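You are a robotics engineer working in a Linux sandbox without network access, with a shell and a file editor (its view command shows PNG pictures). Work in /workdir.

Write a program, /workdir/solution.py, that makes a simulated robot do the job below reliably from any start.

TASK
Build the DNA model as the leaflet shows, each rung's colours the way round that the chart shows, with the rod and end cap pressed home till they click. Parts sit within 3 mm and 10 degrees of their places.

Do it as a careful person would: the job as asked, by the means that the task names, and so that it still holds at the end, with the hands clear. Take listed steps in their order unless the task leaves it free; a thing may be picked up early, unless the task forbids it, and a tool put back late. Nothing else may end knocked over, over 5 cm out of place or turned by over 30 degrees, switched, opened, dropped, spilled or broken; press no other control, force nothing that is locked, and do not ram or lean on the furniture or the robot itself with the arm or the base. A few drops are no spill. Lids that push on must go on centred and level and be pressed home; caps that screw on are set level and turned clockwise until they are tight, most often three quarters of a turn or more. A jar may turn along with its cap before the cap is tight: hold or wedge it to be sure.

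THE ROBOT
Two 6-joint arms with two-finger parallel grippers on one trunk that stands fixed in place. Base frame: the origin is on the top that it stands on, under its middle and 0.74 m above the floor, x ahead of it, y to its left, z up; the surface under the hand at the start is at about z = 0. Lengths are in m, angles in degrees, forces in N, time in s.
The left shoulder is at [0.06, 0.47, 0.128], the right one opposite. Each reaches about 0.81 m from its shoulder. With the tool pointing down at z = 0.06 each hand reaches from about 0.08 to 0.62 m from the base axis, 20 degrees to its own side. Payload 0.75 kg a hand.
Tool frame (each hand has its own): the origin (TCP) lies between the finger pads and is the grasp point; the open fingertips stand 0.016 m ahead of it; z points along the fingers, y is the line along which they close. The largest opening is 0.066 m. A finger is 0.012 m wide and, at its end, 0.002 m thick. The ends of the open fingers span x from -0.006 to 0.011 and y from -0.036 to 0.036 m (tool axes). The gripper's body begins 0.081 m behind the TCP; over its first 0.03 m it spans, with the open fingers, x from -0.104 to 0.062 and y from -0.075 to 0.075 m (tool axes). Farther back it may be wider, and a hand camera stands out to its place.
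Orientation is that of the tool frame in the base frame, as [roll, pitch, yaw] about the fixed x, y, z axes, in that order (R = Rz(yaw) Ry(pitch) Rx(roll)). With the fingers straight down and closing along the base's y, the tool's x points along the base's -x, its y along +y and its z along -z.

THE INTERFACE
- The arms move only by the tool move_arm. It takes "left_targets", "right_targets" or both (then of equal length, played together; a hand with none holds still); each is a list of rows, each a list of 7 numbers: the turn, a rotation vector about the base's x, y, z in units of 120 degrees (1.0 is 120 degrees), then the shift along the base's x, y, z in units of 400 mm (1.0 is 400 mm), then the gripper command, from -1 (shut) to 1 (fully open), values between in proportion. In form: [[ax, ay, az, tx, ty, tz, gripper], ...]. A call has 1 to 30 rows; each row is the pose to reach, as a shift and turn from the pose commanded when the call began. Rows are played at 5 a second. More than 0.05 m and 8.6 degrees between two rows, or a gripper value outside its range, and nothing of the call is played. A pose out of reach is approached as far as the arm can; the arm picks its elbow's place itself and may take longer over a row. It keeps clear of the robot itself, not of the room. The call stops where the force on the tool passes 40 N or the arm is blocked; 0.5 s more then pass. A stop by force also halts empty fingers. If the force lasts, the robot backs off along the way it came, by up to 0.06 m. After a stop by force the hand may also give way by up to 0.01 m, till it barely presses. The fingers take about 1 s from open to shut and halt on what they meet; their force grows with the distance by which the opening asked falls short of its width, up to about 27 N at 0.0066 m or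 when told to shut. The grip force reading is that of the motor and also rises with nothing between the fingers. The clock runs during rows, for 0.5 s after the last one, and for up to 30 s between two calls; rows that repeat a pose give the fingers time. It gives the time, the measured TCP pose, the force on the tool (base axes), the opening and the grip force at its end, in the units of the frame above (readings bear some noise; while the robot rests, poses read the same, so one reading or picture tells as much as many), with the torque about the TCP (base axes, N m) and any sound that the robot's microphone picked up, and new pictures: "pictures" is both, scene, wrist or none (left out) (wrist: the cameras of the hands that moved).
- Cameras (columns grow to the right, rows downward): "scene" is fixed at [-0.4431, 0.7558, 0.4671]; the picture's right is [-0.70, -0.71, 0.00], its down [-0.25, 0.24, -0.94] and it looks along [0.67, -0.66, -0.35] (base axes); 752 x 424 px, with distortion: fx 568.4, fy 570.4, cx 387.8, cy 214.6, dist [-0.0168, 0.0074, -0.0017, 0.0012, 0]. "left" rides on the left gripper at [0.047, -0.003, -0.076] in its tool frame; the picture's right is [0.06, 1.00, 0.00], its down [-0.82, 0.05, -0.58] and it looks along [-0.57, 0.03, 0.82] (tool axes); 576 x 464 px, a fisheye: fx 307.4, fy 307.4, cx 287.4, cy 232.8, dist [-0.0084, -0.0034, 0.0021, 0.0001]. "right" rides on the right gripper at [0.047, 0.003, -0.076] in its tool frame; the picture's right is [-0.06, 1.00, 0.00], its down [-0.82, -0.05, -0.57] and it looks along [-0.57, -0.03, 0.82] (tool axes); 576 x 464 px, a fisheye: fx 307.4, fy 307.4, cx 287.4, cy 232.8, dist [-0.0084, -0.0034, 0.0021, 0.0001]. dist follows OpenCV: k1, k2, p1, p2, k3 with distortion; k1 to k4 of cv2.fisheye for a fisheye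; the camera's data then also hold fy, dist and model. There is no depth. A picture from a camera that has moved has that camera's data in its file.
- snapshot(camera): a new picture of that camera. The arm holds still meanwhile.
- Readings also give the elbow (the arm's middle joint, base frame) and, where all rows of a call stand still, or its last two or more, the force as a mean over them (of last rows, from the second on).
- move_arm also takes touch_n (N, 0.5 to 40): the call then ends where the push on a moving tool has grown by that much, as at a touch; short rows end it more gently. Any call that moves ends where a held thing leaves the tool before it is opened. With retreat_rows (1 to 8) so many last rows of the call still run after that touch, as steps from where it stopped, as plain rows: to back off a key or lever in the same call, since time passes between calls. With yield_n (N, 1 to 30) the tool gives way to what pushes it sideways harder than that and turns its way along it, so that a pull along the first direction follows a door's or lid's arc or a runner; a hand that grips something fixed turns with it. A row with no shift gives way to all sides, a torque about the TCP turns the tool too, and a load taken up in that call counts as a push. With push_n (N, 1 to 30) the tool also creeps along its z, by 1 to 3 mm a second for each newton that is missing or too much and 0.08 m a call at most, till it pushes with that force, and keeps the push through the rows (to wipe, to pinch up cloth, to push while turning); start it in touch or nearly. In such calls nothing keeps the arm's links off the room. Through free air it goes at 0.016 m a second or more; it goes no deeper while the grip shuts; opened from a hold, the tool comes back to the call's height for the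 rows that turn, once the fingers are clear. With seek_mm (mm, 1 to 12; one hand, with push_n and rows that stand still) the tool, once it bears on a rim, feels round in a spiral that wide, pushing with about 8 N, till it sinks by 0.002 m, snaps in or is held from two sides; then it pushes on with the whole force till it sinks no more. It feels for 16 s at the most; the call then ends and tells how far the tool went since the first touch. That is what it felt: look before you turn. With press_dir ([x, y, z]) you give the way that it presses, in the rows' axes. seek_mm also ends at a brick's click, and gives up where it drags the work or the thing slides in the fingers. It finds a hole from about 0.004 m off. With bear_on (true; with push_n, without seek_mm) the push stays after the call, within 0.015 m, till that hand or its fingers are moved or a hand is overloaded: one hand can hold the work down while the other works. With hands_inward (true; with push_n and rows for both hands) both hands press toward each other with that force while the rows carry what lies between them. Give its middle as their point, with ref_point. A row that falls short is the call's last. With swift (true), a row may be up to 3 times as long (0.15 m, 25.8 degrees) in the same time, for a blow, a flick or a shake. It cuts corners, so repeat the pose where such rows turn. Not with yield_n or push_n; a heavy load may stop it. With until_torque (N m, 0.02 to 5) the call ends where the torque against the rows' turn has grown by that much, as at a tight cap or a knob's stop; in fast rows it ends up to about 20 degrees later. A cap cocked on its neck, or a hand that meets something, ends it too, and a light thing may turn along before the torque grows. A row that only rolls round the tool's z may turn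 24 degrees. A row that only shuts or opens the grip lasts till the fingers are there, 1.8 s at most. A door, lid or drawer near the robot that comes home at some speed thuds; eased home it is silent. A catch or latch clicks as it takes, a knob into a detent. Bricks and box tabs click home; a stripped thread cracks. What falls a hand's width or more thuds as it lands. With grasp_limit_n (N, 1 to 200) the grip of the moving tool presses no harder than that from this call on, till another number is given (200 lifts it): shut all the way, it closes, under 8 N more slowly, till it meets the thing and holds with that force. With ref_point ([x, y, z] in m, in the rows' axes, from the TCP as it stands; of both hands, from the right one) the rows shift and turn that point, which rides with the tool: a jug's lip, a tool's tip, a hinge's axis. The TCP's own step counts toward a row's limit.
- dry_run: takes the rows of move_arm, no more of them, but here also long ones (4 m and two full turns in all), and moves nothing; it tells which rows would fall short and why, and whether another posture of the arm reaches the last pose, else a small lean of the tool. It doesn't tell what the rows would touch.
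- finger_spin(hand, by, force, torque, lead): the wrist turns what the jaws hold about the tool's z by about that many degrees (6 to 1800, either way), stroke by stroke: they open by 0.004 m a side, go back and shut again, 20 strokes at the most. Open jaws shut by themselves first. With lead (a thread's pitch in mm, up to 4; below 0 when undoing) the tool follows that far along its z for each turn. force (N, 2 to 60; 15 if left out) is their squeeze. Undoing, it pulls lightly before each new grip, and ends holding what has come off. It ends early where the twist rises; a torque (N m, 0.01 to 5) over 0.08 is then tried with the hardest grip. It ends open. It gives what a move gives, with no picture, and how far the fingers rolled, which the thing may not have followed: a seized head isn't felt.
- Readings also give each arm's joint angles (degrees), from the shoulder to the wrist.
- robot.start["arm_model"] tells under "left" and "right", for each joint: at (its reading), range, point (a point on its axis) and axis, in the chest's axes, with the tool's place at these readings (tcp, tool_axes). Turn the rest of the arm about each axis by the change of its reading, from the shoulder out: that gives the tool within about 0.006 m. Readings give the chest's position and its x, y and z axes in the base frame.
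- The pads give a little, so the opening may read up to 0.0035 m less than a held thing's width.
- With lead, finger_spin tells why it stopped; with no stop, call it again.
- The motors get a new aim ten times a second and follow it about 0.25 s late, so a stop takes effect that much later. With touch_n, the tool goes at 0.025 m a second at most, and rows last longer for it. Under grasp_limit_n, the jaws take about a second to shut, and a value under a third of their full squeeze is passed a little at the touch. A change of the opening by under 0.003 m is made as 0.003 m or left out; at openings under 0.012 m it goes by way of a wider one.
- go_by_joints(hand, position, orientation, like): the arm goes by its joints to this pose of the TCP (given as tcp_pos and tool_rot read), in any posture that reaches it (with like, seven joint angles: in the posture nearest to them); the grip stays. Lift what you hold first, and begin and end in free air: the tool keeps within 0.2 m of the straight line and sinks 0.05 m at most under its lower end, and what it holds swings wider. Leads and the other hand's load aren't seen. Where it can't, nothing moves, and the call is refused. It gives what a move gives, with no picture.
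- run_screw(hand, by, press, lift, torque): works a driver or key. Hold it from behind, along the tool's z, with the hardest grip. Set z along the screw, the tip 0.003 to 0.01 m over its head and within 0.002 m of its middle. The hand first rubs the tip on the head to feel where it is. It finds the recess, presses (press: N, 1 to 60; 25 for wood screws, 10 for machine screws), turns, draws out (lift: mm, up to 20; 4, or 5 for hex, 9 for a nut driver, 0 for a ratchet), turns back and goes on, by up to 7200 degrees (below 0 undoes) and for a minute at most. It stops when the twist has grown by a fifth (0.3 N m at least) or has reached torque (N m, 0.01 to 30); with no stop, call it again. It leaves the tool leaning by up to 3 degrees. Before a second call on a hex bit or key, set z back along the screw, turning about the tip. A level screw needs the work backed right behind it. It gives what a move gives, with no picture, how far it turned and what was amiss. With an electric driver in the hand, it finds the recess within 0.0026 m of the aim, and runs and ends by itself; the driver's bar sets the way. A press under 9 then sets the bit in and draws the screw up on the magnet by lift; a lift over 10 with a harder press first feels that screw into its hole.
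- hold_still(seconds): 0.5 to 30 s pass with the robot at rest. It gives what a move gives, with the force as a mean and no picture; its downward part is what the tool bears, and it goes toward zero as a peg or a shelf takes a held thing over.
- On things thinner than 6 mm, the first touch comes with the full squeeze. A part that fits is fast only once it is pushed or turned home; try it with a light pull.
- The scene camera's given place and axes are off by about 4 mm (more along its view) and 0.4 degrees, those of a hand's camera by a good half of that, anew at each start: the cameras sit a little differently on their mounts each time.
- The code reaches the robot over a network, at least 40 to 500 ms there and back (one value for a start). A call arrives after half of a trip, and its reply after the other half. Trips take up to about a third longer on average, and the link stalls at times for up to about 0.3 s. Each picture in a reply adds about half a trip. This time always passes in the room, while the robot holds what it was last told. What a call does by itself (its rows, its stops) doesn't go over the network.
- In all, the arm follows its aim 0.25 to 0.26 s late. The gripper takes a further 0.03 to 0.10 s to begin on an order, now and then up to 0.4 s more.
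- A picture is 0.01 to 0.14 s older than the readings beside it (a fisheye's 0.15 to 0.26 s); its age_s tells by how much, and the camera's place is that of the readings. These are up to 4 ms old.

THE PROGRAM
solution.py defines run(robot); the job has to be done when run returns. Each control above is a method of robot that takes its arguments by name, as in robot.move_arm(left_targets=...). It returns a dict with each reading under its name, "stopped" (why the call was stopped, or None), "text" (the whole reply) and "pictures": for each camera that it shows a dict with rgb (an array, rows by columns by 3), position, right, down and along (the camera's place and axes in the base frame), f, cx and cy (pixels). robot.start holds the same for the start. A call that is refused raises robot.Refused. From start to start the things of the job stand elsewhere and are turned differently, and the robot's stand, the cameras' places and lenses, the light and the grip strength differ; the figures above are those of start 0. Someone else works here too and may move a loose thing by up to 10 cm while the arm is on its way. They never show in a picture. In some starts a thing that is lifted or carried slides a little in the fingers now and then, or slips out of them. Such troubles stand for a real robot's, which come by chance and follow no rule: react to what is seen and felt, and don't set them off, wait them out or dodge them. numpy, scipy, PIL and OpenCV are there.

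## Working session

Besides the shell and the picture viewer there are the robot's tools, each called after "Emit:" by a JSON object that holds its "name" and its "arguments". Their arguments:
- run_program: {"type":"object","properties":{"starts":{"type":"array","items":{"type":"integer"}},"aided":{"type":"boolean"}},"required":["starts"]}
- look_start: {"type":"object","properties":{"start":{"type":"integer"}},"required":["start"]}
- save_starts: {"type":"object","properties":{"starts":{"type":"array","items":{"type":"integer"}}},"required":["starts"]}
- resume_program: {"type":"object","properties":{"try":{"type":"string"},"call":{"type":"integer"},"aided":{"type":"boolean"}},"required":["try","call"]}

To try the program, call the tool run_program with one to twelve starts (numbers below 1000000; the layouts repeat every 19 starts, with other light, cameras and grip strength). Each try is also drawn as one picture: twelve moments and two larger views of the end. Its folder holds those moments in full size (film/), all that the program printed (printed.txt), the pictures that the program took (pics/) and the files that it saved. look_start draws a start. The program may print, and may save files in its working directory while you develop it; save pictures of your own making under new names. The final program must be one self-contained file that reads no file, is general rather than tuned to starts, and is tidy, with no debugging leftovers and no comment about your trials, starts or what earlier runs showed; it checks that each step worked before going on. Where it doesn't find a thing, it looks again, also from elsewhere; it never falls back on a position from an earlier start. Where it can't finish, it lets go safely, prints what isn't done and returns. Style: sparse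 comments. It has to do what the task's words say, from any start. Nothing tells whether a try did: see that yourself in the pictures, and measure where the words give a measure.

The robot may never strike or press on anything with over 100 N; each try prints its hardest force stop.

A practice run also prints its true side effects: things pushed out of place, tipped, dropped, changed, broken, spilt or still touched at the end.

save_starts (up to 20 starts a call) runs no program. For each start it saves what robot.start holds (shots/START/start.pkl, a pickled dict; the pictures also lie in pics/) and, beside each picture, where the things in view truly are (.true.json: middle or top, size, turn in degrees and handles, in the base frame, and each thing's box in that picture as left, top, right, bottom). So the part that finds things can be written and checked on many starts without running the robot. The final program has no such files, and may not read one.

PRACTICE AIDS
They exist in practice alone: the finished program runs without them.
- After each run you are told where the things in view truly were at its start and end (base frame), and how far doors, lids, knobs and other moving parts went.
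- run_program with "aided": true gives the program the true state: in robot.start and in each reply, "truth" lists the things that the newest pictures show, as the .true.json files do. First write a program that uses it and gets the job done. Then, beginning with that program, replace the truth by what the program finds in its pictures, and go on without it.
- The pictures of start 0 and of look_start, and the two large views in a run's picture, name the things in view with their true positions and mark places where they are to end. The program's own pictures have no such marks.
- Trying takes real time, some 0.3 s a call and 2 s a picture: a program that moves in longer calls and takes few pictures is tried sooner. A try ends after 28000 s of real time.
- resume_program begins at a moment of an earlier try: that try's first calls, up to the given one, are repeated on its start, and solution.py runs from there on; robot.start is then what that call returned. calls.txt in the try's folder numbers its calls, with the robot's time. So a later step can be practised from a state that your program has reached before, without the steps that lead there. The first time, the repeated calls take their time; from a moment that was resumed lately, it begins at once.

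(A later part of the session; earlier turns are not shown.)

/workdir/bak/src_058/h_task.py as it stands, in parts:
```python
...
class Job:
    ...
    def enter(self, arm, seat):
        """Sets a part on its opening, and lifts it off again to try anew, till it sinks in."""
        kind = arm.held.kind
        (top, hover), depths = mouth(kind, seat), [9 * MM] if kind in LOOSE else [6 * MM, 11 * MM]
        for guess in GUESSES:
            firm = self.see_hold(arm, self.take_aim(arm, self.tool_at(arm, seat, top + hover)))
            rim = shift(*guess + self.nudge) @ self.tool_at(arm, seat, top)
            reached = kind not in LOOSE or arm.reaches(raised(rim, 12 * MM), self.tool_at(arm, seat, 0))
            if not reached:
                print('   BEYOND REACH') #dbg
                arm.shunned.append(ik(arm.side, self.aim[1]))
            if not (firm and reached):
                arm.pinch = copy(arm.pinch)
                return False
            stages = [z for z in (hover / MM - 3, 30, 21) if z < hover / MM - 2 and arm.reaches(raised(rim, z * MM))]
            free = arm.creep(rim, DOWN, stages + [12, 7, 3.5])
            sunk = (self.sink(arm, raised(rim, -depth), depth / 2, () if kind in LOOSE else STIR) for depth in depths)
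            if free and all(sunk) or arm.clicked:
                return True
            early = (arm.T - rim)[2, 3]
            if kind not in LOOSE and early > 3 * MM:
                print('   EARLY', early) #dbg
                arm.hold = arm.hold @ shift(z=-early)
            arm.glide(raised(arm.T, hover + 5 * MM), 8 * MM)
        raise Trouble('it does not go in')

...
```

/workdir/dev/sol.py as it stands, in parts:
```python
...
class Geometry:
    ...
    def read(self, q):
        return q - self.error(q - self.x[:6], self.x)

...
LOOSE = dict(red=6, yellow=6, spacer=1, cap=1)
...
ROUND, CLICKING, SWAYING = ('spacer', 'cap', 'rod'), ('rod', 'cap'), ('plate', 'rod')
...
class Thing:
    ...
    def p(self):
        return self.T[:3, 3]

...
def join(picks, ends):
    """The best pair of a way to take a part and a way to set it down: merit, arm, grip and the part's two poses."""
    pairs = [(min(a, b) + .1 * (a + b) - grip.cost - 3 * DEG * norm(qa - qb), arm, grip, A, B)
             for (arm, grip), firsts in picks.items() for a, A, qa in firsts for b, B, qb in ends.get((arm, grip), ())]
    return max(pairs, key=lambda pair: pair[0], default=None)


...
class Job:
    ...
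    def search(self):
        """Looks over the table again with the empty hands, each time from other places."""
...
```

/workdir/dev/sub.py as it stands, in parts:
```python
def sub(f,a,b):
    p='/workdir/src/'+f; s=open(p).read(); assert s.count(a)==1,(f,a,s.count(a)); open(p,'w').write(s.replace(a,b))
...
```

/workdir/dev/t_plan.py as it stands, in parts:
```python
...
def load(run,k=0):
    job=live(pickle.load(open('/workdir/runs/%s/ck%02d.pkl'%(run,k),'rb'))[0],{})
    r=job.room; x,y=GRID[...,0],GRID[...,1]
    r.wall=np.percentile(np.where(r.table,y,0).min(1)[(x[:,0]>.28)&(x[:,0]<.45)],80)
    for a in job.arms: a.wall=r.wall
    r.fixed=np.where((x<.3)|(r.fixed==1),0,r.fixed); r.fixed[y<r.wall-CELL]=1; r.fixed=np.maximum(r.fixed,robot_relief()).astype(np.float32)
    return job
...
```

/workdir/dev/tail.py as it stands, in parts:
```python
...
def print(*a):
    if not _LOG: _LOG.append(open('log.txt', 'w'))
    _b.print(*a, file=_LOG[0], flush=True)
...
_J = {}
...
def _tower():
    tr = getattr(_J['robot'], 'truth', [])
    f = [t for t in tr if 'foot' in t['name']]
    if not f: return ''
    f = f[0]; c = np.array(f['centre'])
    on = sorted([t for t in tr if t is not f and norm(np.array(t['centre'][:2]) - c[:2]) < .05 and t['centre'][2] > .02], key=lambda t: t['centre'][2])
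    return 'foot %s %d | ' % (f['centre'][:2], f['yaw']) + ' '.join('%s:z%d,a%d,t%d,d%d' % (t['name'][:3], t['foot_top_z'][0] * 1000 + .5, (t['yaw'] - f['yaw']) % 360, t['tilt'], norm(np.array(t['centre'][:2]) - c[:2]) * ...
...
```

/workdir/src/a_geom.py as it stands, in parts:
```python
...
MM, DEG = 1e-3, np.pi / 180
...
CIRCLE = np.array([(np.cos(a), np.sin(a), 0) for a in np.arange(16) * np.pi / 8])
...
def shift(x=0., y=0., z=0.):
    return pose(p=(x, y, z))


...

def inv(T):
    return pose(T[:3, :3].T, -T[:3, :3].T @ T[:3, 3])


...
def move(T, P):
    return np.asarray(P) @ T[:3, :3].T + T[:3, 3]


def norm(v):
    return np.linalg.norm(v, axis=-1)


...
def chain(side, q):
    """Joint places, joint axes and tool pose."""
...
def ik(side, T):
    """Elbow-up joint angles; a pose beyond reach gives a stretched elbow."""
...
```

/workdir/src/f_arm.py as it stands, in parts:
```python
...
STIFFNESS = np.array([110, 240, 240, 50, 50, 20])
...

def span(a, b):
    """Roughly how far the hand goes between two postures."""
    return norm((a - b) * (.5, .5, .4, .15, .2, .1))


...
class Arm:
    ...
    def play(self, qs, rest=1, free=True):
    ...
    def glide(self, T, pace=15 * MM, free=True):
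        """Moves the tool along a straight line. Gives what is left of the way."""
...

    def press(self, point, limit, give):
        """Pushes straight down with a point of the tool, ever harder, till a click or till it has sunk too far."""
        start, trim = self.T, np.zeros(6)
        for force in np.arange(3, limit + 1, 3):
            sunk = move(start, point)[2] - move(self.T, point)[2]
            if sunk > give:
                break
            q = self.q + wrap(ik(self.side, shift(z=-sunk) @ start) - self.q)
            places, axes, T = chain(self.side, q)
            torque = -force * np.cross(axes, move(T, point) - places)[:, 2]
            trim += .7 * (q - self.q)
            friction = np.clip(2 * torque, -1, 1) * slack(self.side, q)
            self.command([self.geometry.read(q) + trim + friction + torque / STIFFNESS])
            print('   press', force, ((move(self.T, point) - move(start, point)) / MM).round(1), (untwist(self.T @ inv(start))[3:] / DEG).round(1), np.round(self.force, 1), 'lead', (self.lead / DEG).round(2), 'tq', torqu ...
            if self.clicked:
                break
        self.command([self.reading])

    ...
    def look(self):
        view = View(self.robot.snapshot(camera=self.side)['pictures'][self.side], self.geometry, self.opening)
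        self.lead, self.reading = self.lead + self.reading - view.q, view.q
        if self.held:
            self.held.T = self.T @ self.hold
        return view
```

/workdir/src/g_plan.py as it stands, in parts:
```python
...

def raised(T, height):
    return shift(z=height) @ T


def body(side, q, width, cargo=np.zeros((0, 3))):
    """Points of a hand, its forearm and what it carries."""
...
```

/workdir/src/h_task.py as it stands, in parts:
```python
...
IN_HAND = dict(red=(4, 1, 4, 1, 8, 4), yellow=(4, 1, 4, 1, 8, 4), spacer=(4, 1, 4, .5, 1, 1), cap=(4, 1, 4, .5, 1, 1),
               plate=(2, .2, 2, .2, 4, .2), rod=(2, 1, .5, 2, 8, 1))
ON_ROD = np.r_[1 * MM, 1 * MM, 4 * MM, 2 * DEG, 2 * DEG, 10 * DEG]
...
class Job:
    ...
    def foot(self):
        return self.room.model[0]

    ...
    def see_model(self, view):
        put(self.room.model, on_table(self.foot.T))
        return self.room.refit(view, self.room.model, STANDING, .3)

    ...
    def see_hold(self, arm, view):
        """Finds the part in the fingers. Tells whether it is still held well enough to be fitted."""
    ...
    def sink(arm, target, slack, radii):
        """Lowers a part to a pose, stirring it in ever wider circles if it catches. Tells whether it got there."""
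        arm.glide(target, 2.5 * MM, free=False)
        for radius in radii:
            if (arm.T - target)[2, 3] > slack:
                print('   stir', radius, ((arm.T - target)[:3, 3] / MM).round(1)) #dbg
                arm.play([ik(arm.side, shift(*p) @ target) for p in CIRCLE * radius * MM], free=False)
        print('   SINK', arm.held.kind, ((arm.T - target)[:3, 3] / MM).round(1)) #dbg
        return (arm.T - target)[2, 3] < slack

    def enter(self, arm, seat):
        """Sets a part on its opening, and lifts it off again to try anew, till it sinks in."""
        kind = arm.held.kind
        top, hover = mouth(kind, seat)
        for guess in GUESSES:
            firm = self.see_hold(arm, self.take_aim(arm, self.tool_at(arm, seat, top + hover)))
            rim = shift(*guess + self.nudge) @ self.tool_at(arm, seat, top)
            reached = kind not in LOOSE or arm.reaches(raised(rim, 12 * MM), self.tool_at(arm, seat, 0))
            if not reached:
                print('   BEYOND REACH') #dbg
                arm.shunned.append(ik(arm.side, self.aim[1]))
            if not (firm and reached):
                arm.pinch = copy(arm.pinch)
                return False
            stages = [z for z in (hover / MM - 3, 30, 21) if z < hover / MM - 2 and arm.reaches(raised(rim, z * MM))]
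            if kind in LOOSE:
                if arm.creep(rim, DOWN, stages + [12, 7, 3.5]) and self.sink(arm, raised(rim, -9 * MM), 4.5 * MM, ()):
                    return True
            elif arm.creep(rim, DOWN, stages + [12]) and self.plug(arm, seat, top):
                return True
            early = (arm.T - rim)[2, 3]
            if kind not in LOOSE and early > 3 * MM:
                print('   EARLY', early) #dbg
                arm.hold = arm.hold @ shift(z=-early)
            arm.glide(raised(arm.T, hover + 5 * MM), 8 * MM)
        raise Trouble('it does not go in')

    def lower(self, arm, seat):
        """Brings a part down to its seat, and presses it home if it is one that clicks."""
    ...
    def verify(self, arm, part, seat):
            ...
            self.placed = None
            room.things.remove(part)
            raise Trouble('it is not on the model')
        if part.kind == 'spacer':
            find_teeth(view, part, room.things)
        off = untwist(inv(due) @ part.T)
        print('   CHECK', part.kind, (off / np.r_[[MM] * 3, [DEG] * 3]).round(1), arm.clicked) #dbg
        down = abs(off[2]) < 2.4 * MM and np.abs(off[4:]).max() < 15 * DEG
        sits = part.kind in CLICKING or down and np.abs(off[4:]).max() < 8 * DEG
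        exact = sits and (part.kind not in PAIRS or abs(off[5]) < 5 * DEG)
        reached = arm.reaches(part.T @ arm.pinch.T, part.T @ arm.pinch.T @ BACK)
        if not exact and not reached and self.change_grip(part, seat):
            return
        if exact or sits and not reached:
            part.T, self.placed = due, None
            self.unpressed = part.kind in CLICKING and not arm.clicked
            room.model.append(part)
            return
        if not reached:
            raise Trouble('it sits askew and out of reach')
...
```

```bash
cd /workdir/dev; python3 - <<'E'
import glob,re,numpy as np
np.set_printoptions(suppress=True,linewidth=200)
for kind in ('plate','rod'):
    V=[]
    for f in sorted(glob.glob('/workdir/runs/0[3-6]?_start*/log.txt')):
        L=open(f).read()
        m=re.search(r'opening \S+ \[(.*?)\]\n(?:(?!opening).*\n)*?\s+HOLD %s (\w+) \[(.*?)\]'%kind,L)
        if not m: continue
        v=np.array(m[3].split(),float); V.append(v)
        if abs(v[0])>2.2 or abs(v[2])>2.2 or abs(v[4])>3 or m[2]!='True': print(kind,f.split('/')[-2],m[1],m[2],v,re.search(r'move %s \w+ (\(.*?\)\))'%kind,L)[1])
    print(kind,len(V),np.mean(V,0).round(1),np.std(V,0).round(1))
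E
```

```text
plate 033_start17  1.4 -1.2  1.8  0.2  0.5  0.3 True [ 2.4 -0.2  1.7  0.1  1.4 -0. ] (0, 107, (22, 0, 24))
plate 033_start23 -0.2 -0.4  1.1  0.2 -0.1  0.  True [0.7 0.1 2.3 0.  1.  0. ] (0, 112, (22, 0, 24))
plate 038_start38 -0.1  0.6  0.8 -0.   0.1  0.2 True [-0.3 -0.  -0.5 -0.   5.7  0.1] (0, 90, (-12, 0, 24))
plate 040_start49  1.5 -0.6  1.  -0.   0.3 -0.1 True [ 3.5 -0.6 -1.1  0.1  2.2 -0.1] (0, 112, (22, 0, 24))
plate 040_start52  0.2  1.3  0.9 -0.4  0.  -0.  False [ 0.2  0.   0.9 -0.   0.  -0. ] (0, 75, (12, 0, 24))
plate 040_start53 -1.8 -0.7  1.8  0.1 -0.2 -0.5 True [-2.  -0.4 -0.9 -0.1  3.3 -0.1] (0, 90, (-22, 0, 24))
plate 040_start54 -1.3 -0.4  2.2  0.  -0.2 -0.4 True [-1.  -0.5  2.6 -0.   0.   0. ] (0, 90, (-12, 0, 24))
plate 041_start61  0.7  0.6  2.  -0.2  0.2 -0.  True [ 1.7 -0.1  2.8  0.1  1.3 -0. ] (0, 112, (22, 0, 24))
plate 043_start64  1.1 -0.3  0.6  0.1 -0.   0.1 True [2.4 0.  2.  0.  1.4 0. ] (0, 112, (22, 0, 24))
plate 043_start65 -0.7  0.5  1.1 -0.3 -0.  -0.1 True [-3.1  0.3  0.7  0.   0.   0.1] (0, 112, (22, 0, 24))
plate 044_start75 -0.6 -0.4  0.4 -0.1  0.1  0.3 True [-3.4 -0.4  0.4 -0.1  2.  -0.1] (0, 99, (-22, 0, 24))
plate 049_start76  0.   0.9  2.1 -0.1 -0.1 -0.  True [-0.8  0.2  3.   0.   0.2  0.1] (0, 90, (-12, 0, 24))
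plate 050_start77  1.4  1.3  0.8 -0.2  0.3  0.1 True [2.7 0.1 1.5 0.  1.5 0. ] (0, 112, (22, 0, 24))
plate 050_start80 -0.4 -0.   1.1  0.  -0.1  0.1 True [ 0.3 -0.   2.4  0.   0.5  0. ] (0, 112, (22, 0, 24))
plate 050_start86  0.1  1.   0.9 -0.3  0.  -0.  True [ 1.1  0.3  2.4 -0.  -1.2  0.2] (0, 75, (0, 0, 24))
plate 051_start90  0.5  1.1  0.7 -0.2 -0.   0.4 False [ 0.5  0.   0.7 -0.  -0.   0. ] (0, 107, (22, 0, 24))
plate 052_start204  0.1  0.4  0.9 -0.3 -0.4  0.1 True [-0.6 -0.4 -1.4 -0.1  4.6 -0.1] (0, 90, (-22, 0, 24))
plate 052_start205 -1.9  0.9  1.9 -0.1 -0.4 -0.4 True [-2.6  0.2  1.1 -0.2  0.7  0. ] (0, 90, (-22, 0, 24))
plate 052_start209 -0.7  0.2  0.8 -0.  -0.3  0.1 True [ 1.4 -0.1 -0.7 -0.   3.1  0. ] (0, 90, (-12, 0, 24))
plate 053_start213  1.2  0.8  1.  -0.1  0.4  0.4 True [ 2.5 -0.5  0.8  0.1 -1.3  0.1] (0, 112, (22, 0, 24))
plate 055_start223  0.7 -0.3  0.9  0.3  0.2  0.  True [ 2.5 -0.6  0.2  0.1 -0.8 -0.2] (0, 75, (12, 0, 24))
plate 057_start229 1.2 1.1 0.2 0.  0.1 0.  True [ 2.8 -0.6 -0.4  0.1  1.7 -0.2] (0, 112, (22, 0, 24))
plate 057_start235  0.9 -0.3  0.7 -0.   0.3  0.3 True [1.1 0.2 2.5 0.  1.  0.1] (0, 112, (22, 0, 24))
plate 059_start301  0.1  1.1  2.2 -0.4 -0.2  0.1 True [ 0.7  0.2  3.2 -0.  -0.6  0.2] (0, 90, (-12, 0, 24))
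plate 059_start302  1.  -0.1  1.7 -0.1  0.2  0.1 True [ 2.4 -0.4  2.   0.1  0.4 -0. ] (0, 107, (22, 0, 24))
plate 061_start350017 -0.  -0.5  0.6  0.2 -0.3 -0.1 True [ 0.  -0.7  1.3 -0.1 -3.2 -0.3] (0, 99, (-22, 0, 24))
plate 062_start111 -0.9 -0.3  1.3  0.1 -0.   0.2 True [ 0.9 -0.1  2.5 -0.1 -0.1  0.1] (0, 90, (-12, 0, 24))
plate 062_start116  1.7 -0.9  0.9  0.3  0.4 -0.  True [ 3.1 -0.4  0.2  0.1  0.8 -0.1] (0, 117, (12, 0, 24))
plate 062_start350017 -0.3  0.2  0.3 -0.1 -0.2  0.1 True [-0.2 -0.8  0.9 -0.1 -3.4 -0.3] (0, 99, (-22, 0, 24))
plate 136 [ 0.4 -0.2  0.7  0.   0.5 -0. ] [1.3 0.3 1.  0.1 1.2 0.1]
rod 040_start51 -1.1 -1.2 -0.6  0.2 -0.4  0.2 True [-0.   0.1  2.3 -0.1 -0.2 -0.1] (0, 44, (0, 0, 42))
rod 043_start64  1.1 -0.3  0.6  0.1 -0.   0.1 True [-1.4  0.1 -1.1 -0.1  4.5 -0.1] (0, 44, (0, 0, 42))
rod 043_start68 -1.6  0.2 -0.2 -0.  -0.4  0.2 True [-1.7 -0.7 -1.4  0.1  4.9  0.1] (0, 44, (0, 0, 42))
rod 044_start75 -0.6 -0.4  0.4 -0.1  0.1  0.3 True [ 0.8 -0.8  2.7 -0.1 -2.3 -0.1] (0, 44, (0, 0, 42))
rod 050_start79 -1.4  0.8  0.9 -0.1 -0.2 -0.1 True [2.3 0.2 0.6 0.3 0.4 0.3] (0, 44, (0, 0, 42))
rod 053_start212 -0.1  0.6  0.3 -0.1 -0.1  0.1 True [ 2.8 -0.2  2.7  0.2  0.6  0.2] (0, 44, (0, 0, 42))
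rod 053_start221  1.  -0.4  0.9  0.1 -0.3  0.4 True [ 1.4 -0.4  2.5  0.4 -0.   0.5] (0, 44, (0, 0, 42))
rod 055_start227 -0.1 -1.1  0.1  0.1 -0.4 -0.1 True [ 0.7  0.1  2.4 -0.3 -0.1 -0.3] (0, 44, (0, 0, 42))
rod 057_start238 -0.2  0.6  1.4 -0.1  0.2  0.1 True [ 2.4  0.1  0.5 -0.1  0.2 -0.1] (0, 44, (0, 0, 42))
rod 057_start241 -0.2 -0.5  0.  -0.2 -0.1  0.2 True [ 0.5 -0.   3.3  0.1  0.1  0.1] (0, 44, (0, 0, 42))
rod 133 [ 0.  -0.2  0.6 -0.1  0.1 -0.1] [0.9 0.4 1.  0.2 0.8 0.2]
```

```bash
cd /workdir; cp bak/src_058/h_task.py src/h_task.py; cd dev; python3 - <<'E'
from sub import *
sub('f_arm.py','''    def press(self, point, limit, give):''','''    def stir(self, T, radius):
        """Slides the held part round above a pose that it can't reach. A soft arm told to go straight down would
        also push sideways, so each joint is led by what it yields under an upright load."""
        rest, lever = (self.T - T)[2, 3], leverage(self.side, self.q, self.hold[:3, 3])
        lead = min(rest, 5 * MM) * lever / STIFFNESS / (lever ** 2 / STIFFNESS).sum()
        self.play([ik(self.side, shift(*p) @ raised(T, rest)) - lead for p in CIRCLE * radius], free=False)

    def press(self, point, limit, give):''')
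sub('f_arm.py','''            places, axes, T = chain(self.side, q)
            torque = -force * np.cross(axes, move(T, point) - places)[:, 2]
''','''            torque = -force * leverage(self.side, q, point)
''')
sub('f_arm.py','''def span(a, b):''','''def leverage(side, q, point):
    """How fast a point of the tool rises with each joint."""
    places, axes, T = chain(side, q)
    return np.cross(axes, move(T, point) - places)[:, 2]


def span(a, b):''')
sub('g_plan.py','''def raised(T, height):
    return shift(z=height) @ T


''','')
sub('a_geom.py','''def inv(T):''','''def raised(T, height):
    return shift(z=height) @ T


def inv(T):''')
sub('h_task.py',"                arm.play([ik(arm.side, shift(*p) @ target) for p in CIRCLE * radius * MM], free=False)\n","                arm.stir(target, radius * MM)\n")
sub('h_task.py',"plate=(2, .2, 2, .2, 4, .2)","plate=(1, .2, .5, .2, 1, .2)")
sub('h_task.py','''    def enter(self, arm, seat):''','''    def see_inside(self, arm, seat):
        """Tells whether the plate or rod that has sunk is in its opening, and not beside it."""
        view = arm.look()
        self.see_model(view)
        self.see_hold(arm, view)
        off = move(inv(self.foot.T @ seat), arm.held.p)
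        print('   INSIDE', arm.held.kind, (off / MM).round(1)) #dbg
        return (abs(off[1]) if arm.held.kind == 'plate' else norm(off[:2])) < 3.2 * MM

    def enter(self, arm, seat):''')
sub('h_task.py','''            if free and all(sunk) or arm.clicked:
''','''            if free and all(sunk) and (kind in LOOSE or self.see_inside(arm, seat)) or arm.clicked:
''')
sub('h_task.py','''        sits = part.kind in CLICKING or down and np.abs(off[4:]).max() < 8 * DEG
''','''        sits = part.kind in CLICKING or down and np.abs(off[4:]).max() < 8 * DEG
        if part.kind == 'plate':
            sits = down and abs(off[4]) < 3.5 * DEG and norm(off[:2]) < 2.4 * MM
''')
E
cat > probe_ins.py <<'E'
_enter = Job.enter
def _enter2(self, arm, seat):
    rs = np.random.RandomState(int(abs(self.foot.p[0]) * 1e6))
    for k in range(5):
        n0 = _J['robot'].n
        self.nudge = np.r_[rs.uniform(-1.5, 1.5, 2), 0] * MM * (k < 4)
        if not _enter(self, arm, seat): return False
        if k == 4: return True
        if arm.held.kind == 'plate':
            self.lower(arm, seat)
        arm.look()
        print('PROBE', arm.held.kind, arm.pinch.name, _J['robot'].n - n0, _tower())
        if arm.clicked: return True
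        arm.glide(raised(arm.T, 45 * MM), 5 * MM)
Job.enter = _enter2
E
cp probe_ins.py extra.py; cd ..; dev/mk.sh 2
```

```text
(no output)
```

Emit:
{"name": "run_program", "arguments": {"starts": [313,350017,111,112,115,116,118,119], "aided": true}}

```text
start 313: the program ran to its end; ended at 385 s after 231 calls; force stops 0; side effects: none; picture: runs/063_start313/film.png
truly, at the start (base frame, m): model foot middle [0.281, -0.059, 0.017], turned -178.0 degrees; black spacer middle [0.13, 0.304, 0.01], turned 64.0 degrees; red and green rung middle [0.313, -0.246, 0.012], turned 0.0 degrees; red and green rung middle [0.349, 0.297, 0.012], turned 72.0 degrees; yellow and blue rung middle [0.195, 0.19, 0.012], turned 6.0 degrees; yellow and blue rung middle [0.426, 0.106, 0.012], turned 20.0 degrees; yellow and blue rung middle [0.452, -0.423, 0.012], turned -13.0 degrees; red and green rung middle [0.198, 0.09, 0.012], turned 17.0 degrees; yellow and blue rung middle [0.447, -0.204, 0.012], turned -180.0 degrees; red and green rung middle [0.32, 0.436, 0.012], turned -148.0 degrees; red and green rung middle [0.393, 0.191, 0.012], turned 0.0 degrees; yellow and blue rung middle [0.274, -0.177, 0.012], turned 177.0 degrees; yellow and blue rung middle [0.446, -0.126, 0.012], turned 7.0 degrees; red and green rung middle [0.169, -0.29, 0.012], turned -22.0 degrees; name plate middle [0.258, -0.413, 0.043], turned 2.0 degrees; centre rod middle [0.331, -0.411, 0.13], turned -88.0 degrees
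truly, at the end (base frame, m): model foot middle [0.281, -0.059, 0.017], turned -178.0 degrees; black spacer middle [0.13, 0.304, 0.01], turned 64.0 degrees; red and green rung middle [0.313, -0.246, 0.012], turned 0.0 degrees; red and green rung middle [0.349, 0.297, 0.012], turned 72.0 degrees; yellow and blue rung middle [0.195, 0.19, 0.012], turned 6.0 degrees; yellow and blue rung middle [0.426, 0.106, 0.012], turned 20.0 degrees; yellow and blue rung middle [0.452, -0.423, 0.012], turned -13.0 degrees; red and green rung middle [0.198, 0.09, 0.012], turned 17.0 degrees; yellow and blue rung middle [0.447, -0.204, 0.012], turned -180.0 degrees; red and green rung middle [0.32, 0.436, 0.012], turned -148.0 degrees; red and green rung middle [0.393, 0.191, 0.012], turned 0.0 degrees; yellow and blue rung middle [0.274, -0.177, 0.012], turned 177.0 degrees; yellow and blue rung middle [0.446, -0.126, 0.012], turned 7.0 degrees; red and green rung middle [0.169, -0.29, 0.012], turned -22.0 degrees; name plate middle [0.28, -0.014, 0.028], turned 2.0 degrees; centre rod middle [0.281, -0.059, 0.134], turned -30.0 degrees
2 steps;

start 350017: the program ran to its end; ended at 443 s after 223 calls; force stops 0; side effects: none; picture: runs/063_start350017/film.png
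truly, at the start (base frame, m): model foot middle [0.256, -0.023, 0.017], turned 107.0 degrees; black spacer middle [0.367, 0.467, 0.01], turned -45.0 degrees; red and green rung middle [0.271, -0.254, 0.012], turned -172.0 degrees; red and green rung middle [0.145, 0.168, 0.012], turned 173.0 degrees; yellow and blue rung middle [0.292, 0.202, 0.012], turned -25.0 degrees; yellow and blue rung middle [0.377, 0.365, 0.012], turned 175.0 degrees; yellow and blue rung middle [0.427, -0.306, 0.012], turned -127.0 degrees; red and green rung middle [0.279, 0.115, 0.012], turned 3.0 degrees; yellow and blue rung middle [0.42, -0.193, 0.012], turned 177.0 degrees; red and green rung middle [0.202, 0.4, 0.012], turned -145.0 degrees; red and green rung middle [0.421, 0.15, 0.012], turned 112.0 degrees; yellow and blue rung middle [0.278, -0.154, 0.012], turned 179.0 degrees; yellow and blue rung middle [0.42, -0.114, 0.012], turned -166.0 degrees; red and green rung middle [0.282, -0.35, 0.012], turned 8.0 degrees; name plate middle [0.265, -0.451, 0.043], turned -25.0 degrees; centre rod middle [0.331, -0.482, 0.13], turned -115.0 degrees
truly, at the end (base frame, m): model foot middle [0.256, -0.023, 0.017], turned 107.0 degrees; black spacer middle [0.367, 0.467, 0.01], turned -45.0 degrees; red and green rung middle [0.271, -0.254, 0.012], turned -172.0 degrees; red and green rung middle [0.145, 0.168, 0.012], turned 173.0 degrees; yellow and blue rung middle [0.292, 0.202, 0.012], turned -25.0 degrees; yellow and blue rung middle [0.377, 0.365, 0.012], turned 175.0 degrees; yellow and blue rung middle [0.427, -0.306, 0.012], turned -127.0 degrees; red and green rung middle [0.279, 0.115, 0.012], turned 3.0 degrees; yellow and blue rung middle [0.42, -0.193, 0.012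], turned 177.0 degrees; red and green rung middle [0.202, 0.4, 0.012], turned -145.0 degrees; red and green rung middle [0.421, 0.15, 0.012], turned 112.0 degrees; yellow and blue rung middle [0.278, -0.154, 0.012], turned 179.0 degrees; yellow and blue rung middle [0.42, -0.114, 0.012], turned -166.0 degrees; red and green rung middle [0.282, -0.35, 0.012], turned 8.0 degrees; name plate middle [0.3, -0.01, 0.028], turned -73.0 degrees; centre rod middle [0.256, -0.023, 0.134], turned -24.0 degrees
2 steps;

start 111: the program ran to its end; ended at 1248 s after 584 calls; force stops 0; side effects: none; picture: runs/063_start111/film.png
truly, at the start (base frame, m): model foot middle [0.195, 0.036, 0.017], turned -88.0 degrees; black spacer middle [0.167, 0.207, 0.01], turned -168.0 degrees; red and green rung middle [0.256, -0.496, 0.012], turned 149.0 degrees; red and green rung middle [0.398, 0.356, 0.012], turned 29.0 degrees; yellow and blue rung middle [0.265, 0.494, 0.012], turned -180.0 degrees; yellow and blue rung middle [0.374, 0.154, 0.012], turned 152.0 degrees; yellow and blue rung middle [0.392, -0.253, 0.012], turned 25.0 degrees; red and green rung middle [0.045, 0.262, 0.012], turned 0.0 degrees; yellow and blue rung middle [0.41, 0.016, 0.012], turned -73.0 degrees; red and green rung middle [0.407, 0.461, 0.012], turned -20.0 degrees; red and green rung middle [0.404, 0.248, 0.012], turned 0.0 degrees; yellow and blue rung middle [0.221, -0.114, 0.012], turned -158.0 degrees; yellow and blue rung middle [0.359, -0.121, 0.012], turned -46.0 degrees; red and green rung middle [0.245, -0.258, 0.012], turned -145.0 degrees; name plate middle [0.301, -0.358, 0.043], turned 0.0 degrees; centre rod middle [0.374, -0.358, 0.13], turned -90.0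 degrees
truly, at the end (base frame, m): model foot middle [0.195, 0.036, 0.017], turned -88.0 degrees; black spacer middle [0.167, 0.207, 0.01], turned -168.0 degrees; red and green rung middle [0.256, -0.496, 0.012], turned 149.0 degrees; red and green rung middle [0.398, 0.356, 0.012], turned 29.0 degrees; yellow and blue rung middle [0.265, 0.494, 0.012], turned -180.0 degrees; yellow and blue rung middle [0.374, 0.154, 0.012], turned 152.0 degrees; yellow and blue rung middle [0.392, -0.253, 0.012], turned 25.0 degrees; red and green rung middle [0.045, 0.262, 0.012], turned 0.0 degrees; yellow and blue rung middle [0.41, 0.016, 0.012], turned -73.0 degrees; red and green rung middle [0.407, 0.461, 0.012], turned -20.0 degrees; red and green rung middle [0.404, 0.248, 0.012], turned 0.0 degrees; yellow and blue rung middle [0.221, -0.114, 0.012], turned -158.0 degrees; yellow and blue rung middle [0.359, -0.121, 0.012], turned -46.0 degrees; red and green rung middle [0.245, -0.258, 0.012], turned -145.0 degrees; name plate middle [0.149, 0.033, 0.028], turned 92.0 degrees; centre rod middle [0.195, 0.036, 0.134], turned -8.0 degrees
2 steps; ['312:plate:it does not go in']

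start 112: the program ran to its end; ended at 418 s after 222 calls; force stops 0; side effects: none; picture: runs/063_start112/film.png
truly, at the start (base frame, m): model foot middle [0.192, -0.039, 0.017], turned 72.0 degrees; black spacer middle [0.242, 0.221, 0.01], turned -119.0 degrees; red and green rung middle [0.277, -0.244, 0.012], turned 167.0 degrees; red and green rung middle [0.419, 0.299, 0.012], turned 67.0 degrees; yellow and blue rung middle [0.325, -0.017, 0.012], turned -85.0 degrees; yellow and blue rung middle [0.371, 0.433, 0.012], turned 147.0 degrees; yellow and blue rung middle [0.426, -0.376, 0.012], turned -5.0 degrees; red and green rung middle [0.294, 0.109, 0.012], turned 172.0 degrees; yellow and blue rung middle [0.421, -0.139, 0.012], turned -180.0 degrees; red and green rung middle [0.153, 0.127, 0.012], turned 144.0 degrees; red and green rung middle [0.438, 0.17, 0.012], turned 24.0 degrees; yellow and blue rung middle [0.441, -0.026, 0.012], turned -112.0 degrees; yellow and blue rung middle [0.428, -0.28, 0.012], turned -2.0 degrees; red and green rung middle [0.287, -0.357, 0.012], turned -26.0 degrees; name plate middle [0.258, -0.467, 0.043], turned 5.0 degrees; centre rod middle [0.33, -0.461, 0.13], turned -85.0 degrees
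truly, at the end (base frame, m): model foot middle [0.192, -0.04, 0.017], turned 71.0 degrees; black spacer middle [0.242, 0.221, 0.01], turned -119.0 degrees; red and green rung middle [0.277, -0.244, 0.012], turned 167.0 degrees; red and green rung middle [0.419, 0.299, 0.012], turned 67.0 degrees; yellow and blue rung middle [0.325, -0.017, 0.012], turned -85.0 degrees; yellow and blue rung middle [0.371, 0.433, 0.012], turned 147.0 degrees; yellow and blue rung middle [0.426, -0.376, 0.012], turned -5.0 degrees; red and green rung middle [0.294, 0.109, 0.012], turned 172.0 degrees; yellow and blue rung middle [0.421, -0.139, 0.012], turned -180.0 degrees; red and green rung middle [0.153, 0.127, 0.012], turned 144.0 degrees; red and green rung middle [0.438, 0.17, 0.012], turned 24.0 degrees; yellow and blue rung middle [0.441, -0.026, 0.012], turned -112.0 degrees; yellow and blue rung middle [0.428, -0.28, 0.012], turned -2.0 degrees; red and green rung middle [0.287, -0.357, 0.012], turned -26.0 degrees; name plate middle [0.236, -0.054, 0.028], turned 71.0 degrees; centre rod middle [0.192, -0.04, 0.134], turned 13.0 degrees
2 steps;

start 115: the program ran to its end; ended at 347 s after 211 calls; force stops 0; side effects: none; picture: runs/063_start115/film.png
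truly, at the start (base frame, m): model foot middle [0.267, -0.002, 0.017], turned -83.0 degrees; black spacer middle [0.403, 0.501, 0.01], turned -86.0 degrees; red and green rung middle [0.24, -0.223, 0.012], turned -169.0 degrees; red and green rung middle [0.138, 0.358, 0.012], turned 5.0 degrees; yellow and blue rung middle [0.281, 0.235, 0.012], turned -6.0 degrees; yellow and blue rung middle [0.424, 0.078, 0.012], turned -80.0 degrees; yellow and blue rung middle [0.383, -0.313, 0.012], turned 1.0 degrees; red and green rung middle [0.273, 0.13, 0.012], turned -4.0 degrees; yellow and blue rung middle [0.385, -0.06, 0.012], turned 89.0 degrees; red and green rung middle [0.297, 0.343, 0.012], turned 21.0 degrees; red and green rung middle [0.423, 0.234, 0.012], turned -18.0 degrees; yellow and blue rung middle [0.276, -0.141, 0.012], turned 171.0 degrees; yellow and blue rung middle [0.433, -0.191, 0.012], turned -10.0 degrees; red and green rung middle [0.177, -0.377, 0.012], turned 81.0 degrees; name plate middle [0.378, -0.4, 0.043], turned -1.0 degrees; centre rod middle [0.451, -0.401, 0.13], turned -91.0 degrees
truly, at the end (base frame, m): model foot middle [0.267, -0.002, 0.017], turned -83.0 degrees; black spacer middle [0.403, 0.501, 0.01], turned -86.0 degrees; red and green rung middle [0.24, -0.223, 0.012], turned -169.0 degrees; red and green rung middle [0.138, 0.358, 0.012], turned 5.0 degrees; yellow and blue rung middle [0.281, 0.235, 0.012], turned -6.0 degrees; yellow and blue rung middle [0.424, 0.078, 0.012], turned -80.0 degrees; yellow and blue rung middle [0.383, -0.313, 0.012], turned 1.0 degrees; red and green rung middle [0.273, 0.13, 0.012], turned -4.0 degrees; yellow and blue rung middle [0.385, -0.06, 0.012], turned 89.0 degrees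; red and green rung middle [0.297, 0.343, 0.012], turned 21.0 degrees; red and green rung middle [0.423, 0.234, 0.012], turned -18.0 degrees; yellow and blue rung middle [0.276, -0.141, 0.012], turned 171.0 degrees; yellow and blue rung middle [0.433, -0.191, 0.012], turned -10.0 degrees; red and green rung middle [0.177, -0.377, 0.012], turned 81.0 degrees; name plate middle [0.221, -0.008, 0.028], turned 98.0 degrees; centre rod middle [0.267, -0.002, 0.134], turned -21.0 degrees
2 steps;

start 116: the program ran to its end; ended at 312 s after 214 calls; force stops 0; side effects: none; picture: runs/063_start116/film.png
truly, at the start (base frame, m): model foot middle [0.239, -0.009, 0.017], turned -96.0 degrees; black spacer middle [0.41, 0.391, 0.01], turned 177.0 degrees; red and green rung middle [0.214, -0.255, 0.012], turned 176.0 degrees; red and green rung middle [0.411, 0.303, 0.012], turned -8.0 degrees; yellow and blue rung middle [0.219, 0.194, 0.012], turned 179.0 degrees; yellow and blue rung middle [0.44, 0.084, 0.012], turned 177.0 degrees; yellow and blue rung middle [0.395, -0.309, 0.012], turned 12.0 degrees; red and green rung middle [0.234, 0.119, 0.012], turned -10.0 degrees; yellow and blue rung middle [0.428, 0.015, 0.012], turned -2.0 degrees; red and green rung middle [0.138, 0.313, 0.012], turned -64.0 degrees; red and green rung middle [0.431, 0.228, 0.012], turned -7.0 degrees; yellow and blue rung middle [0.227, -0.155, 0.012], turned 151.0 degrees; yellow and blue rung middle [0.398, -0.199, 0.012], turned -1.0 degrees; red and green rung middle [0.212, -0.38, 0.012], turned 142.0 degrees; name plate middle [0.351, -0.408, 0.043], turned -11.0 degrees; centre rod middle [0.423, -0.421, 0.13], turned -101.0 degrees
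truly, at the end (base frame, m): model foot middle [0.239, -0.009, 0.017], turned -96.0 degrees; black spacer middle [0.41, 0.391, 0.01], turned 177.0 degrees; red and green rung middle [0.214, -0.255, 0.012], turned 176.0 degrees; red and green rung middle [0.411, 0.303, 0.012], turned -8.0 degrees; yellow and blue rung middle [0.219, 0.194, 0.012], turned 179.0 degrees; yellow and blue rung middle [0.44, 0.084, 0.012], turned 177.0 degrees; yellow and blue rung middle [0.395, -0.309, 0.012], turned 12.0 degrees; red and green rung middle [0.234, 0.119, 0.012], turned -10.0 degrees; yellow and blue rung middle [0.428, 0.015, 0.012], turned -2.0 degrees; red and green rung middle [0.138, 0.313, 0.012], turned -64.0 degrees; red and green rung middle [0.431, 0.228, 0.012], turned -7.0 degrees; yellow and blue rung middle [0.227, -0.155, 0.012], turned 151.0 degrees; yellow and blue rung middle [0.398, -0.199, 0.012], turned -1.0 degrees; red and green rung middle [0.212, -0.38, 0.012], turned 142.0 degrees; name plate middle [0.193, -0.005, 0.028], turned 85.0 degrees; centre rod middle [0.239, -0.009, 0.134], turned -17.0 degrees
2 steps;

start 118: the program ran to its end; ended at 439 s after 220 calls; force stops 0; side effects: none; picture: runs/063_start118/film.png
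truly, at the start (base frame, m): model foot middle [0.421, 0.037, 0.017], turned -100.0 degrees; black spacer middle [0.203, 0.395, 0.01], turned -20.0 degrees; red and green rung middle [0.288, -0.196, 0.012], turned -85.0 degrees; red and green rung middle [0.388, 0.305, 0.012], turned -4.0 degrees; yellow and blue rung middle [0.421, 0.495, 0.012], turned -170.0 degrees; yellow and blue rung middle [0.432, 0.169, 0.012], turned -173.0 degrees; yellow and blue rung middle [0.323, -0.468, 0.012], turned 38.0 degrees; red and green rung middle [0.395, 0.39, 0.012], turned -159.0 degrees; yellow and blue rung middle [0.436, -0.116, 0.012], turned 179.0 degrees; red and green rung middle [0.147, 0.286, 0.012], turned 111.0 degrees; red and green rung middle [0.424, 0.24, 0.012], turned 0.0 degrees; yellow and blue rung middle [0.221, 0.016, 0.012], turned -118.0 degrees; yellow and blue rung middle [0.464, -0.206, 0.012], turned -4.0 degrees; red and green rung middle [0.2, -0.327, 0.012], turned -77.0 degrees; name plate middle [0.387, -0.342, 0.043], turned 34.0 degrees; centre rod middle [0.447, -0.301, 0.13], turned -56.0 degrees
truly, at the end (base frame, m): model foot middle [0.421, 0.037, 0.017], turned -100.0 degrees; black spacer middle [0.203, 0.395, 0.01], turned -20.0 degrees; red and green rung middle [0.288, -0.196, 0.012], turned -85.0 degrees; red and green rung middle [0.388, 0.305, 0.012], turned -4.0 degrees; yellow and blue rung middle [0.421, 0.495, 0.012], turned -170.0 degrees; yellow and blue rung middle [0.432, 0.169, 0.012], turned -173.0 degrees; yellow and blue rung middle [0.323, -0.468, 0.012], turned 38.0 degrees; red and green rung middle [0.395, 0.39, 0.012], turned -159.0 degrees; yellow and blue rung middle [0.436, -0.116, 0.012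], turned 179.0 degrees; red and green rung middle [0.147, 0.286, 0.012], turned 111.0 degrees; red and green rung middle [0.424, 0.24, 0.012], turned 0.0 degrees; yellow and blue rung middle [0.221, 0.016, 0.012], turned -118.0 degrees; yellow and blue rung middle [0.464, -0.206, 0.012], turned -4.0 degrees; red and green rung middle [0.2, -0.327, 0.012], turned -77.0 degrees; name plate middle [0.376, 0.045, 0.028], turned 80.0 degrees; centre rod middle [0.421, 0.037, 0.134], turned 7.0 degrees
2 steps;

start 119: the program ran to its end; ended at 301 s after 211 calls; force stops 0; side effects: none; picture: runs/063_start119/film.png
truly, at the start (base frame, m): model foot middle [0.139, 0.046, 0.017], turned -90.0 degrees; black spacer middle [0.251, 0.345, 0.01], turned -87.0 degrees; red and green rung middle [0.232, -0.214, 0.012], turned -14.0 degrees; red and green rung middle [0.406, 0.276, 0.012], turned -126.0 degrees; yellow and blue rung middle [0.251, 0.273, 0.012], turned 3.0 degrees; yellow and blue rung middle [0.404, 0.172, 0.012], turned 174.0 degrees; yellow and blue rung middle [0.376, -0.272, 0.012], turned -3.0 degrees; red and green rung middle [0.251, 0.187, 0.012], turned -25.0 degrees; yellow and blue rung middle [0.383, -0.119, 0.012], turned -13.0 degrees; red and green rung middle [0.408, 0.403, 0.012], turned 179.0 degrees; red and green rung middle [0.364, 0.031, 0.012], turned -111.0 degrees; yellow and blue rung middle [0.162, -0.103, 0.012], turned 149.0 degrees; yellow and blue rung middle [0.389, -0.195, 0.012], turned -1.0 degrees; red and green rung middle [0.201, -0.377, 0.012], turned -103.0 degrees; name plate middle [0.336, -0.356, 0.043], turned -6.0 degrees; centre rod middle [0.408, -0.363, 0.13], turned -96.0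 degrees
truly, at the end (base frame, m): model foot middle [0.139, 0.046, 0.017], turned -90.0 degrees; black spacer middle [0.251, 0.345, 0.01], turned -87.0 degrees; red and green rung middle [0.232, -0.214, 0.012], turned -14.0 degrees; red and green rung middle [0.406, 0.276, 0.012], turned -126.0 degrees; yellow and blue rung middle [0.251, 0.273, 0.012], turned 3.0 degrees; yellow and blue rung middle [0.404, 0.172, 0.012], turned 174.0 degrees; yellow and blue rung middle [0.376, -0.272, 0.012], turned -3.0 degrees; red and green rung middle [0.251, 0.187, 0.012], turned -25.0 degrees; yellow and blue rung middle [0.383, -0.119, 0.012], turned -13.0 degrees; red and green rung middle [0.408, 0.403, 0.012], turned 179.0 degrees; red and green rung middle [0.364, 0.031, 0.012], turned -111.0 degrees; yellow and blue rung middle [0.162, -0.103, 0.012], turned 149.0 degrees; yellow and blue rung middle [0.389, -0.195, 0.012], turned -1.0 degrees; red and green rung middle [0.201, -0.377, 0.012], turned -103.0 degrees; name plate middle [0.093, 0.047, 0.028], turned -90.0 degrees; centre rod middle [0.139, 0.046, 0.134], turned -29.0 degrees
2 steps;
```

```bash
cd /workdir; cat > dev/pr.py <<'E'
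import glob,re,sys
for f in sorted(glob.glob('/workdir/runs/%s_start*/log.txt'%sys.argv[1])):
    L=open(f).read().split('\n'); s=''; name=''
    for l in L:
        l=l.strip()
        if l.startswith('STEP 2'): break
        if l.startswith('move'): s+=' <%s %s> '%(l.split()[1],re.search(r'\(.*?\)\)',l)[0].replace(' ',''))
        elif l.startswith('stir'): s+='s'
        elif l.startswith('SINK'): s+='%d '%round(float(l.split('[')[1].strip(']').split()[2]))
        elif l.startswith('INSIDE'): s+='I'+l[l.index('['):].replace('  ',' ').replace('[ ','[')+' '
        elif l.startswith('PROBE'):
            m=re.findall(r'(?:nam|cen):z(\d+),a\d+,t(\d+),d(\d+)',l); s+='=>%s\n      '%(','.join(m[-1]) if m else '?')
        elif l.startswith('EARLY'): s+='EARLY '
        elif l.startswith('TROUBLE'): s+='TROUBLE '
        elif l.startswith('CHECK'): s+='CHECK'+l[l.index('['):]+'\n      '
        elif l.startswith('HOLD') and 'False' in l: s+='?'
    print(f.split('/')[-2],s.rstrip())
E
python3 dev/pr.py 063 | cut -c1-420
```

```text
063_start111  <plate (0,90,(-12,0,24))> 1 3 I[-0.1 -0.7 1.6] 3 =>11,0,47
      sss2 3 I[-0.5 0.1 1.5] 4 =>11,0,46
      0 3 I[-0.3 0.2 1.7] 4 =>11,1,46
      ss2 sss6 2 sss6 1 sss7 2 sss7 2 sss7 ss2 sss7 2 sss7 ss2 sss8 2 sss7 2 sss8 sss5 2 sss8 3 sss8 sss12 EARLY sss6 sss6 TROUBLE  <plate (0,90,(-12,0,24))> 1 1 I[0.3 -0.2 -0.2] 2 =>11,4,46
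      2 2 I[0.3 -0.5 0.1] 2 =>11,4,46
      0 2 I[-0.5 0.7 0.3] 2 =>11,4,47
      -1 2 I[-1.4 -0.5 0.1] 2 =>11,3,46
      sss5 ?1 4 I[1.1 0.3 2.6] 2 CHECK[ 7.2 -0.4  4.7  0.8 -8.5  0.5] False
       <plate (0,90,(-12,0,24))> 0 1 I[-0.4 -0. -0.4] 2 =>11,1,46
      s2 2 I[-0.6 -0.1 0. ] 2 =>11,2,46
      s0 0 I[0.4 -0.4 -0.9] 1 =>11,1,46
      s1 1 I[-0.8 -0.3 -0.3] 2 =>11,3,46
      s0 1 I[-0.7 -0.4 -0.5] 1 CHECK[-0.5 -0.4 -1.   0.9  0.  -0. ] False
       <rod (0,44,(0,0,42))> s-1 -1 I[-0.4 0.3 6.5] =>19,0,1
      0 2 I[-0.7 0.3 9.2] =>21,0,0
      0 1 I[-0.4 0.2 8.4] =>21,0,0
      s2 2 I[-0.6 0.3 9.4] =>22,4,8
      ss3 2 I[-0.5 0.3 9.5] 2 CHECK[-0.   0.1 -0.  -0.2 -0.4  0. ] TrueTraceback (most recent call last):
  File "/workdir/dev/pr.py", line 7, in <module>
    if l.startswith('move'): s+=' <%s %s> '%(l.split()[1],re.search(r'\(.*?\)\)',l)[0].replace(' ',''))
                                                          ~~~~~~~~~~~~~~~~~~~~~~~~~^^^
TypeError: 'NoneType' object is not subscriptable
```

```bash
cd /workdir; sed -i "s/l.startswith('move')/l.startswith('move ')/" dev/pr.py; python3 dev/pr.py 063 | cut -c1-420 | tail -n +20
```

```text
      sss2 3 I[1. 0.7 1.2] 3 =>11,0,46
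      ss1 2 I[1.2 1. 0.8] 3 =>11,1,47
      3 3 ?I[2.3 -0.5 1.2] 3 =>11,4,46
      ss2 2 I[0.3 0.9 0.6] 3 CHECK[-0.6 -0.5 -0.8 -1.  -0.3  0. ] False
       <rod (0,44,(0,0,42))> -1 0 I[-1. -0.2 7.2] =>18,1,1
      ss1 -1 I[-0.6 -0.2 6.3] =>17,1,2
      s2 1 I[-0.6 -0.3 8.1] =>20,3,7
      s1 -2 I[-0.3 -0.1 4.5] =>16,2,4
      s0 1 I[-0.7 -0.  8.4] 4 CHECK[-0.1  0.1 -1.   0.4  0.  -0. ] True
063_start115  <plate (0,112,(22,0,24))> s1 2 I[-1.  0.7 0.5] 2 =>11,2,45
      s0 2 I[-1.2 0.8 0.5] 3 =>11,2,45
      0 2 I[-1.  0.8 0.4] 2 =>11,2,45
      0 2 I[-1.5 -0.4 0.2] 2 =>11,2,46
      0 2 ?I[-1.5 0.1 0.3] 2 CHECK[ 0.6 -0.8 -0.1  1.1  0.3  0.1] False
       <rod (0,44,(0,0,42))> s1 0 I[-0.2 -0.3 6.4] =>19,1,2
      0 0 I[-0.2 -0.4 6.4] =>19,2,4
      0 0 I[-0.6 -0.6 6.7] =>19,0,1
      -1 0 I[-0.2 -0.5 5.5] =>18,2,4
      0 0 I[-0.5 -0.6 7.1] 4 CHECK[-0.1 -0.2 -0.2  0.3 -0.5  0. ] True
063_start116  <plate (0,117,(12,0,24))> s1 0 ?I[-0.4 -0.2 -2.8] 0 =>11,0,45
      s1 0 I[-0.3 -0.6 -2.4] 0 =>11,1,46
      0 1 ?I[1. -0.4 -1.7] 0 =>11,1,46
      s-1 0 ?I[0. -0.2 -2.3] 0 =>11,2,46
      2 5 I[-0.2 -0.1 2.7] s2 CHECK[ 0.4 -0.8 -0.8 -0.2 -0.5 -0. ] False
       <rod (0,44,(0,0,42))> 1 0 I[0.7 -0.  6.6] =>21,2,3
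      s1 0 I[-0.  0.1 5.9] =>20,3,6
      0 0 I[-0.7 -0.1 6.6] =>20,2,5
      2 0 I[-0.4 0.1 7.1] =>21,2,4
      s1 0 I[-0.9 0.  7.3] 5 CHECK[ 0.  -0.1  0.   0.2 -0.3  0. ] True
063_start118  <plate (0,112,(22,0,24))> s2 2 ?I[-0.5 0.4 -0.2] 2 =>11,1,46
      0 2 ?I[-1.4 0.6 0.2] 2 =>11,1,46
      ss-1 2 ?I[-0.2 0.5 -0.2] 2 =>11,1,46
      s0 2 I[-0.  0.4 -0.2] 2 =>11,1,46
      3 5 I[1.9 0.9 3.1] ss4 CHECK[ 0.6 -0.8 -0.7 -1.9 -0.1  0.1] False
       <rod (0,44,(0,0,42))> s3 4 I[0.1 -0.1 10.3] =>21,1,2
      ss-1 -2 I[-0.1 -0.2 4.3] =>15,1,3
      1 2 I[-0.2 -0.5 8. ] =>19,0,0
      sss-2 -4 I[-0.6 -0.2 2.3] =>13,1,2
      -1 -2 I[-0.5 -0.3 5.1] 4 CHECK[-0.2 -0.  -0.7  0.3 -0.4  0. ] True
063_start119  <plate (0,90,(-22,0,24))> s2 2 I[-0.2 0.2 0.2] 2 =>11,0,46
      0 1 I[-0.4 0.3 0. ] 2 =>11,0,46
      0 1 I[-0.3 -0.1 0.1] 2 =>11,0,46
      -2 2 I[0.2 -0.7 0.3] 2 =>11,0,47
      -1 1 I[-0.3 0.5 -0.2] 2 CHECK[-0.6  0.7 -0.7 -0.8  0.6 -0.1] False
       <rod (0,44,(0,0,42))> s1 0 I[-0.8 -0.1 5.7] =>19,2,5
      0 0 I[-1.8 0.1 6.8] =>20,0,1
      1 1 I[-1.6 0.1 7.8] =>21,0,1
      -1 1 I[-1. -0.2 7.4] =>20,1,2
      3 0 I[-1.3 0.2 6.6] 2 CHECK[-0.1  0.1  0.  -0.  -0.4 -0. ] True
063_start313  <plate (0,90,(0,0,24))> sss6 s-1 1 I[1.  0.6 -0.2] 2 =>11,0,46
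      ss2 2 I[1.1 0.6 -0.1] 2 =>11,1,47
      s2 1 I[0.5 0.6 -0.2] 2 =>11,1,47
      ss1 2 I[0. 0.5 0. ] 3 =>11,1,47
      0 3 I[1. 0.5 1.4] 3 CHECK[ 0.4 -0.8 -1.5  5.  -0.3  0. ] False
       <rod (0,44,(0,0,42))> ss0 0 I[-0.7 -0.1 6.8] =>19,2,4
      1 0 I[-1.3 -0.1 7.3] =>19,1,3
      s0 0 I[-0.7 -0.2 7.4] =>19,2,5
      1 0 I[-0.5 -0.3 6.8] =>19,1,1
      1 1 I[-0.5 0.1 7.7] 3 CHECK[ 0.  -0.   0.6  0.1 -0.4 -0. ] True
063_start350017  <plate (0,99,(-22,0,24))> ss-1 2 I[-1.  0.6 0.7] 2 =>11,3,46
      ss3 5 I[0.4 1.1 3.6] ss4 =>12,8,46
      2 2 I[-1.9 0.3 0.8] 3 =>11,7,46
      -1 2 I[-2.  1.  0.7] 3 =>11,7,46
      -1 2 I[-1.6 1.  0.7] 3 CHECK[-0.7 -0.9 -1.  -0.2 -0.2  0. ] False
       <rod (0,44,(0,0,42))> s2 1 I[-0.8 -0.2 7.6] =>20,1,3
      s0 -1 I[-1.2 -0.3 5.4] =>18,2,4
      ss0 0 I[-1.5 -0.3 6.8] =>19,3,6
      s0 0 I[-0.7 -0.3 6.2] =>18,2,5
      sss0 -2 I[-0.9 -0.4 4.3] 3 CHECK[-0.2 -0.2 -0.6  0.1 -0.5  0. ] True
```

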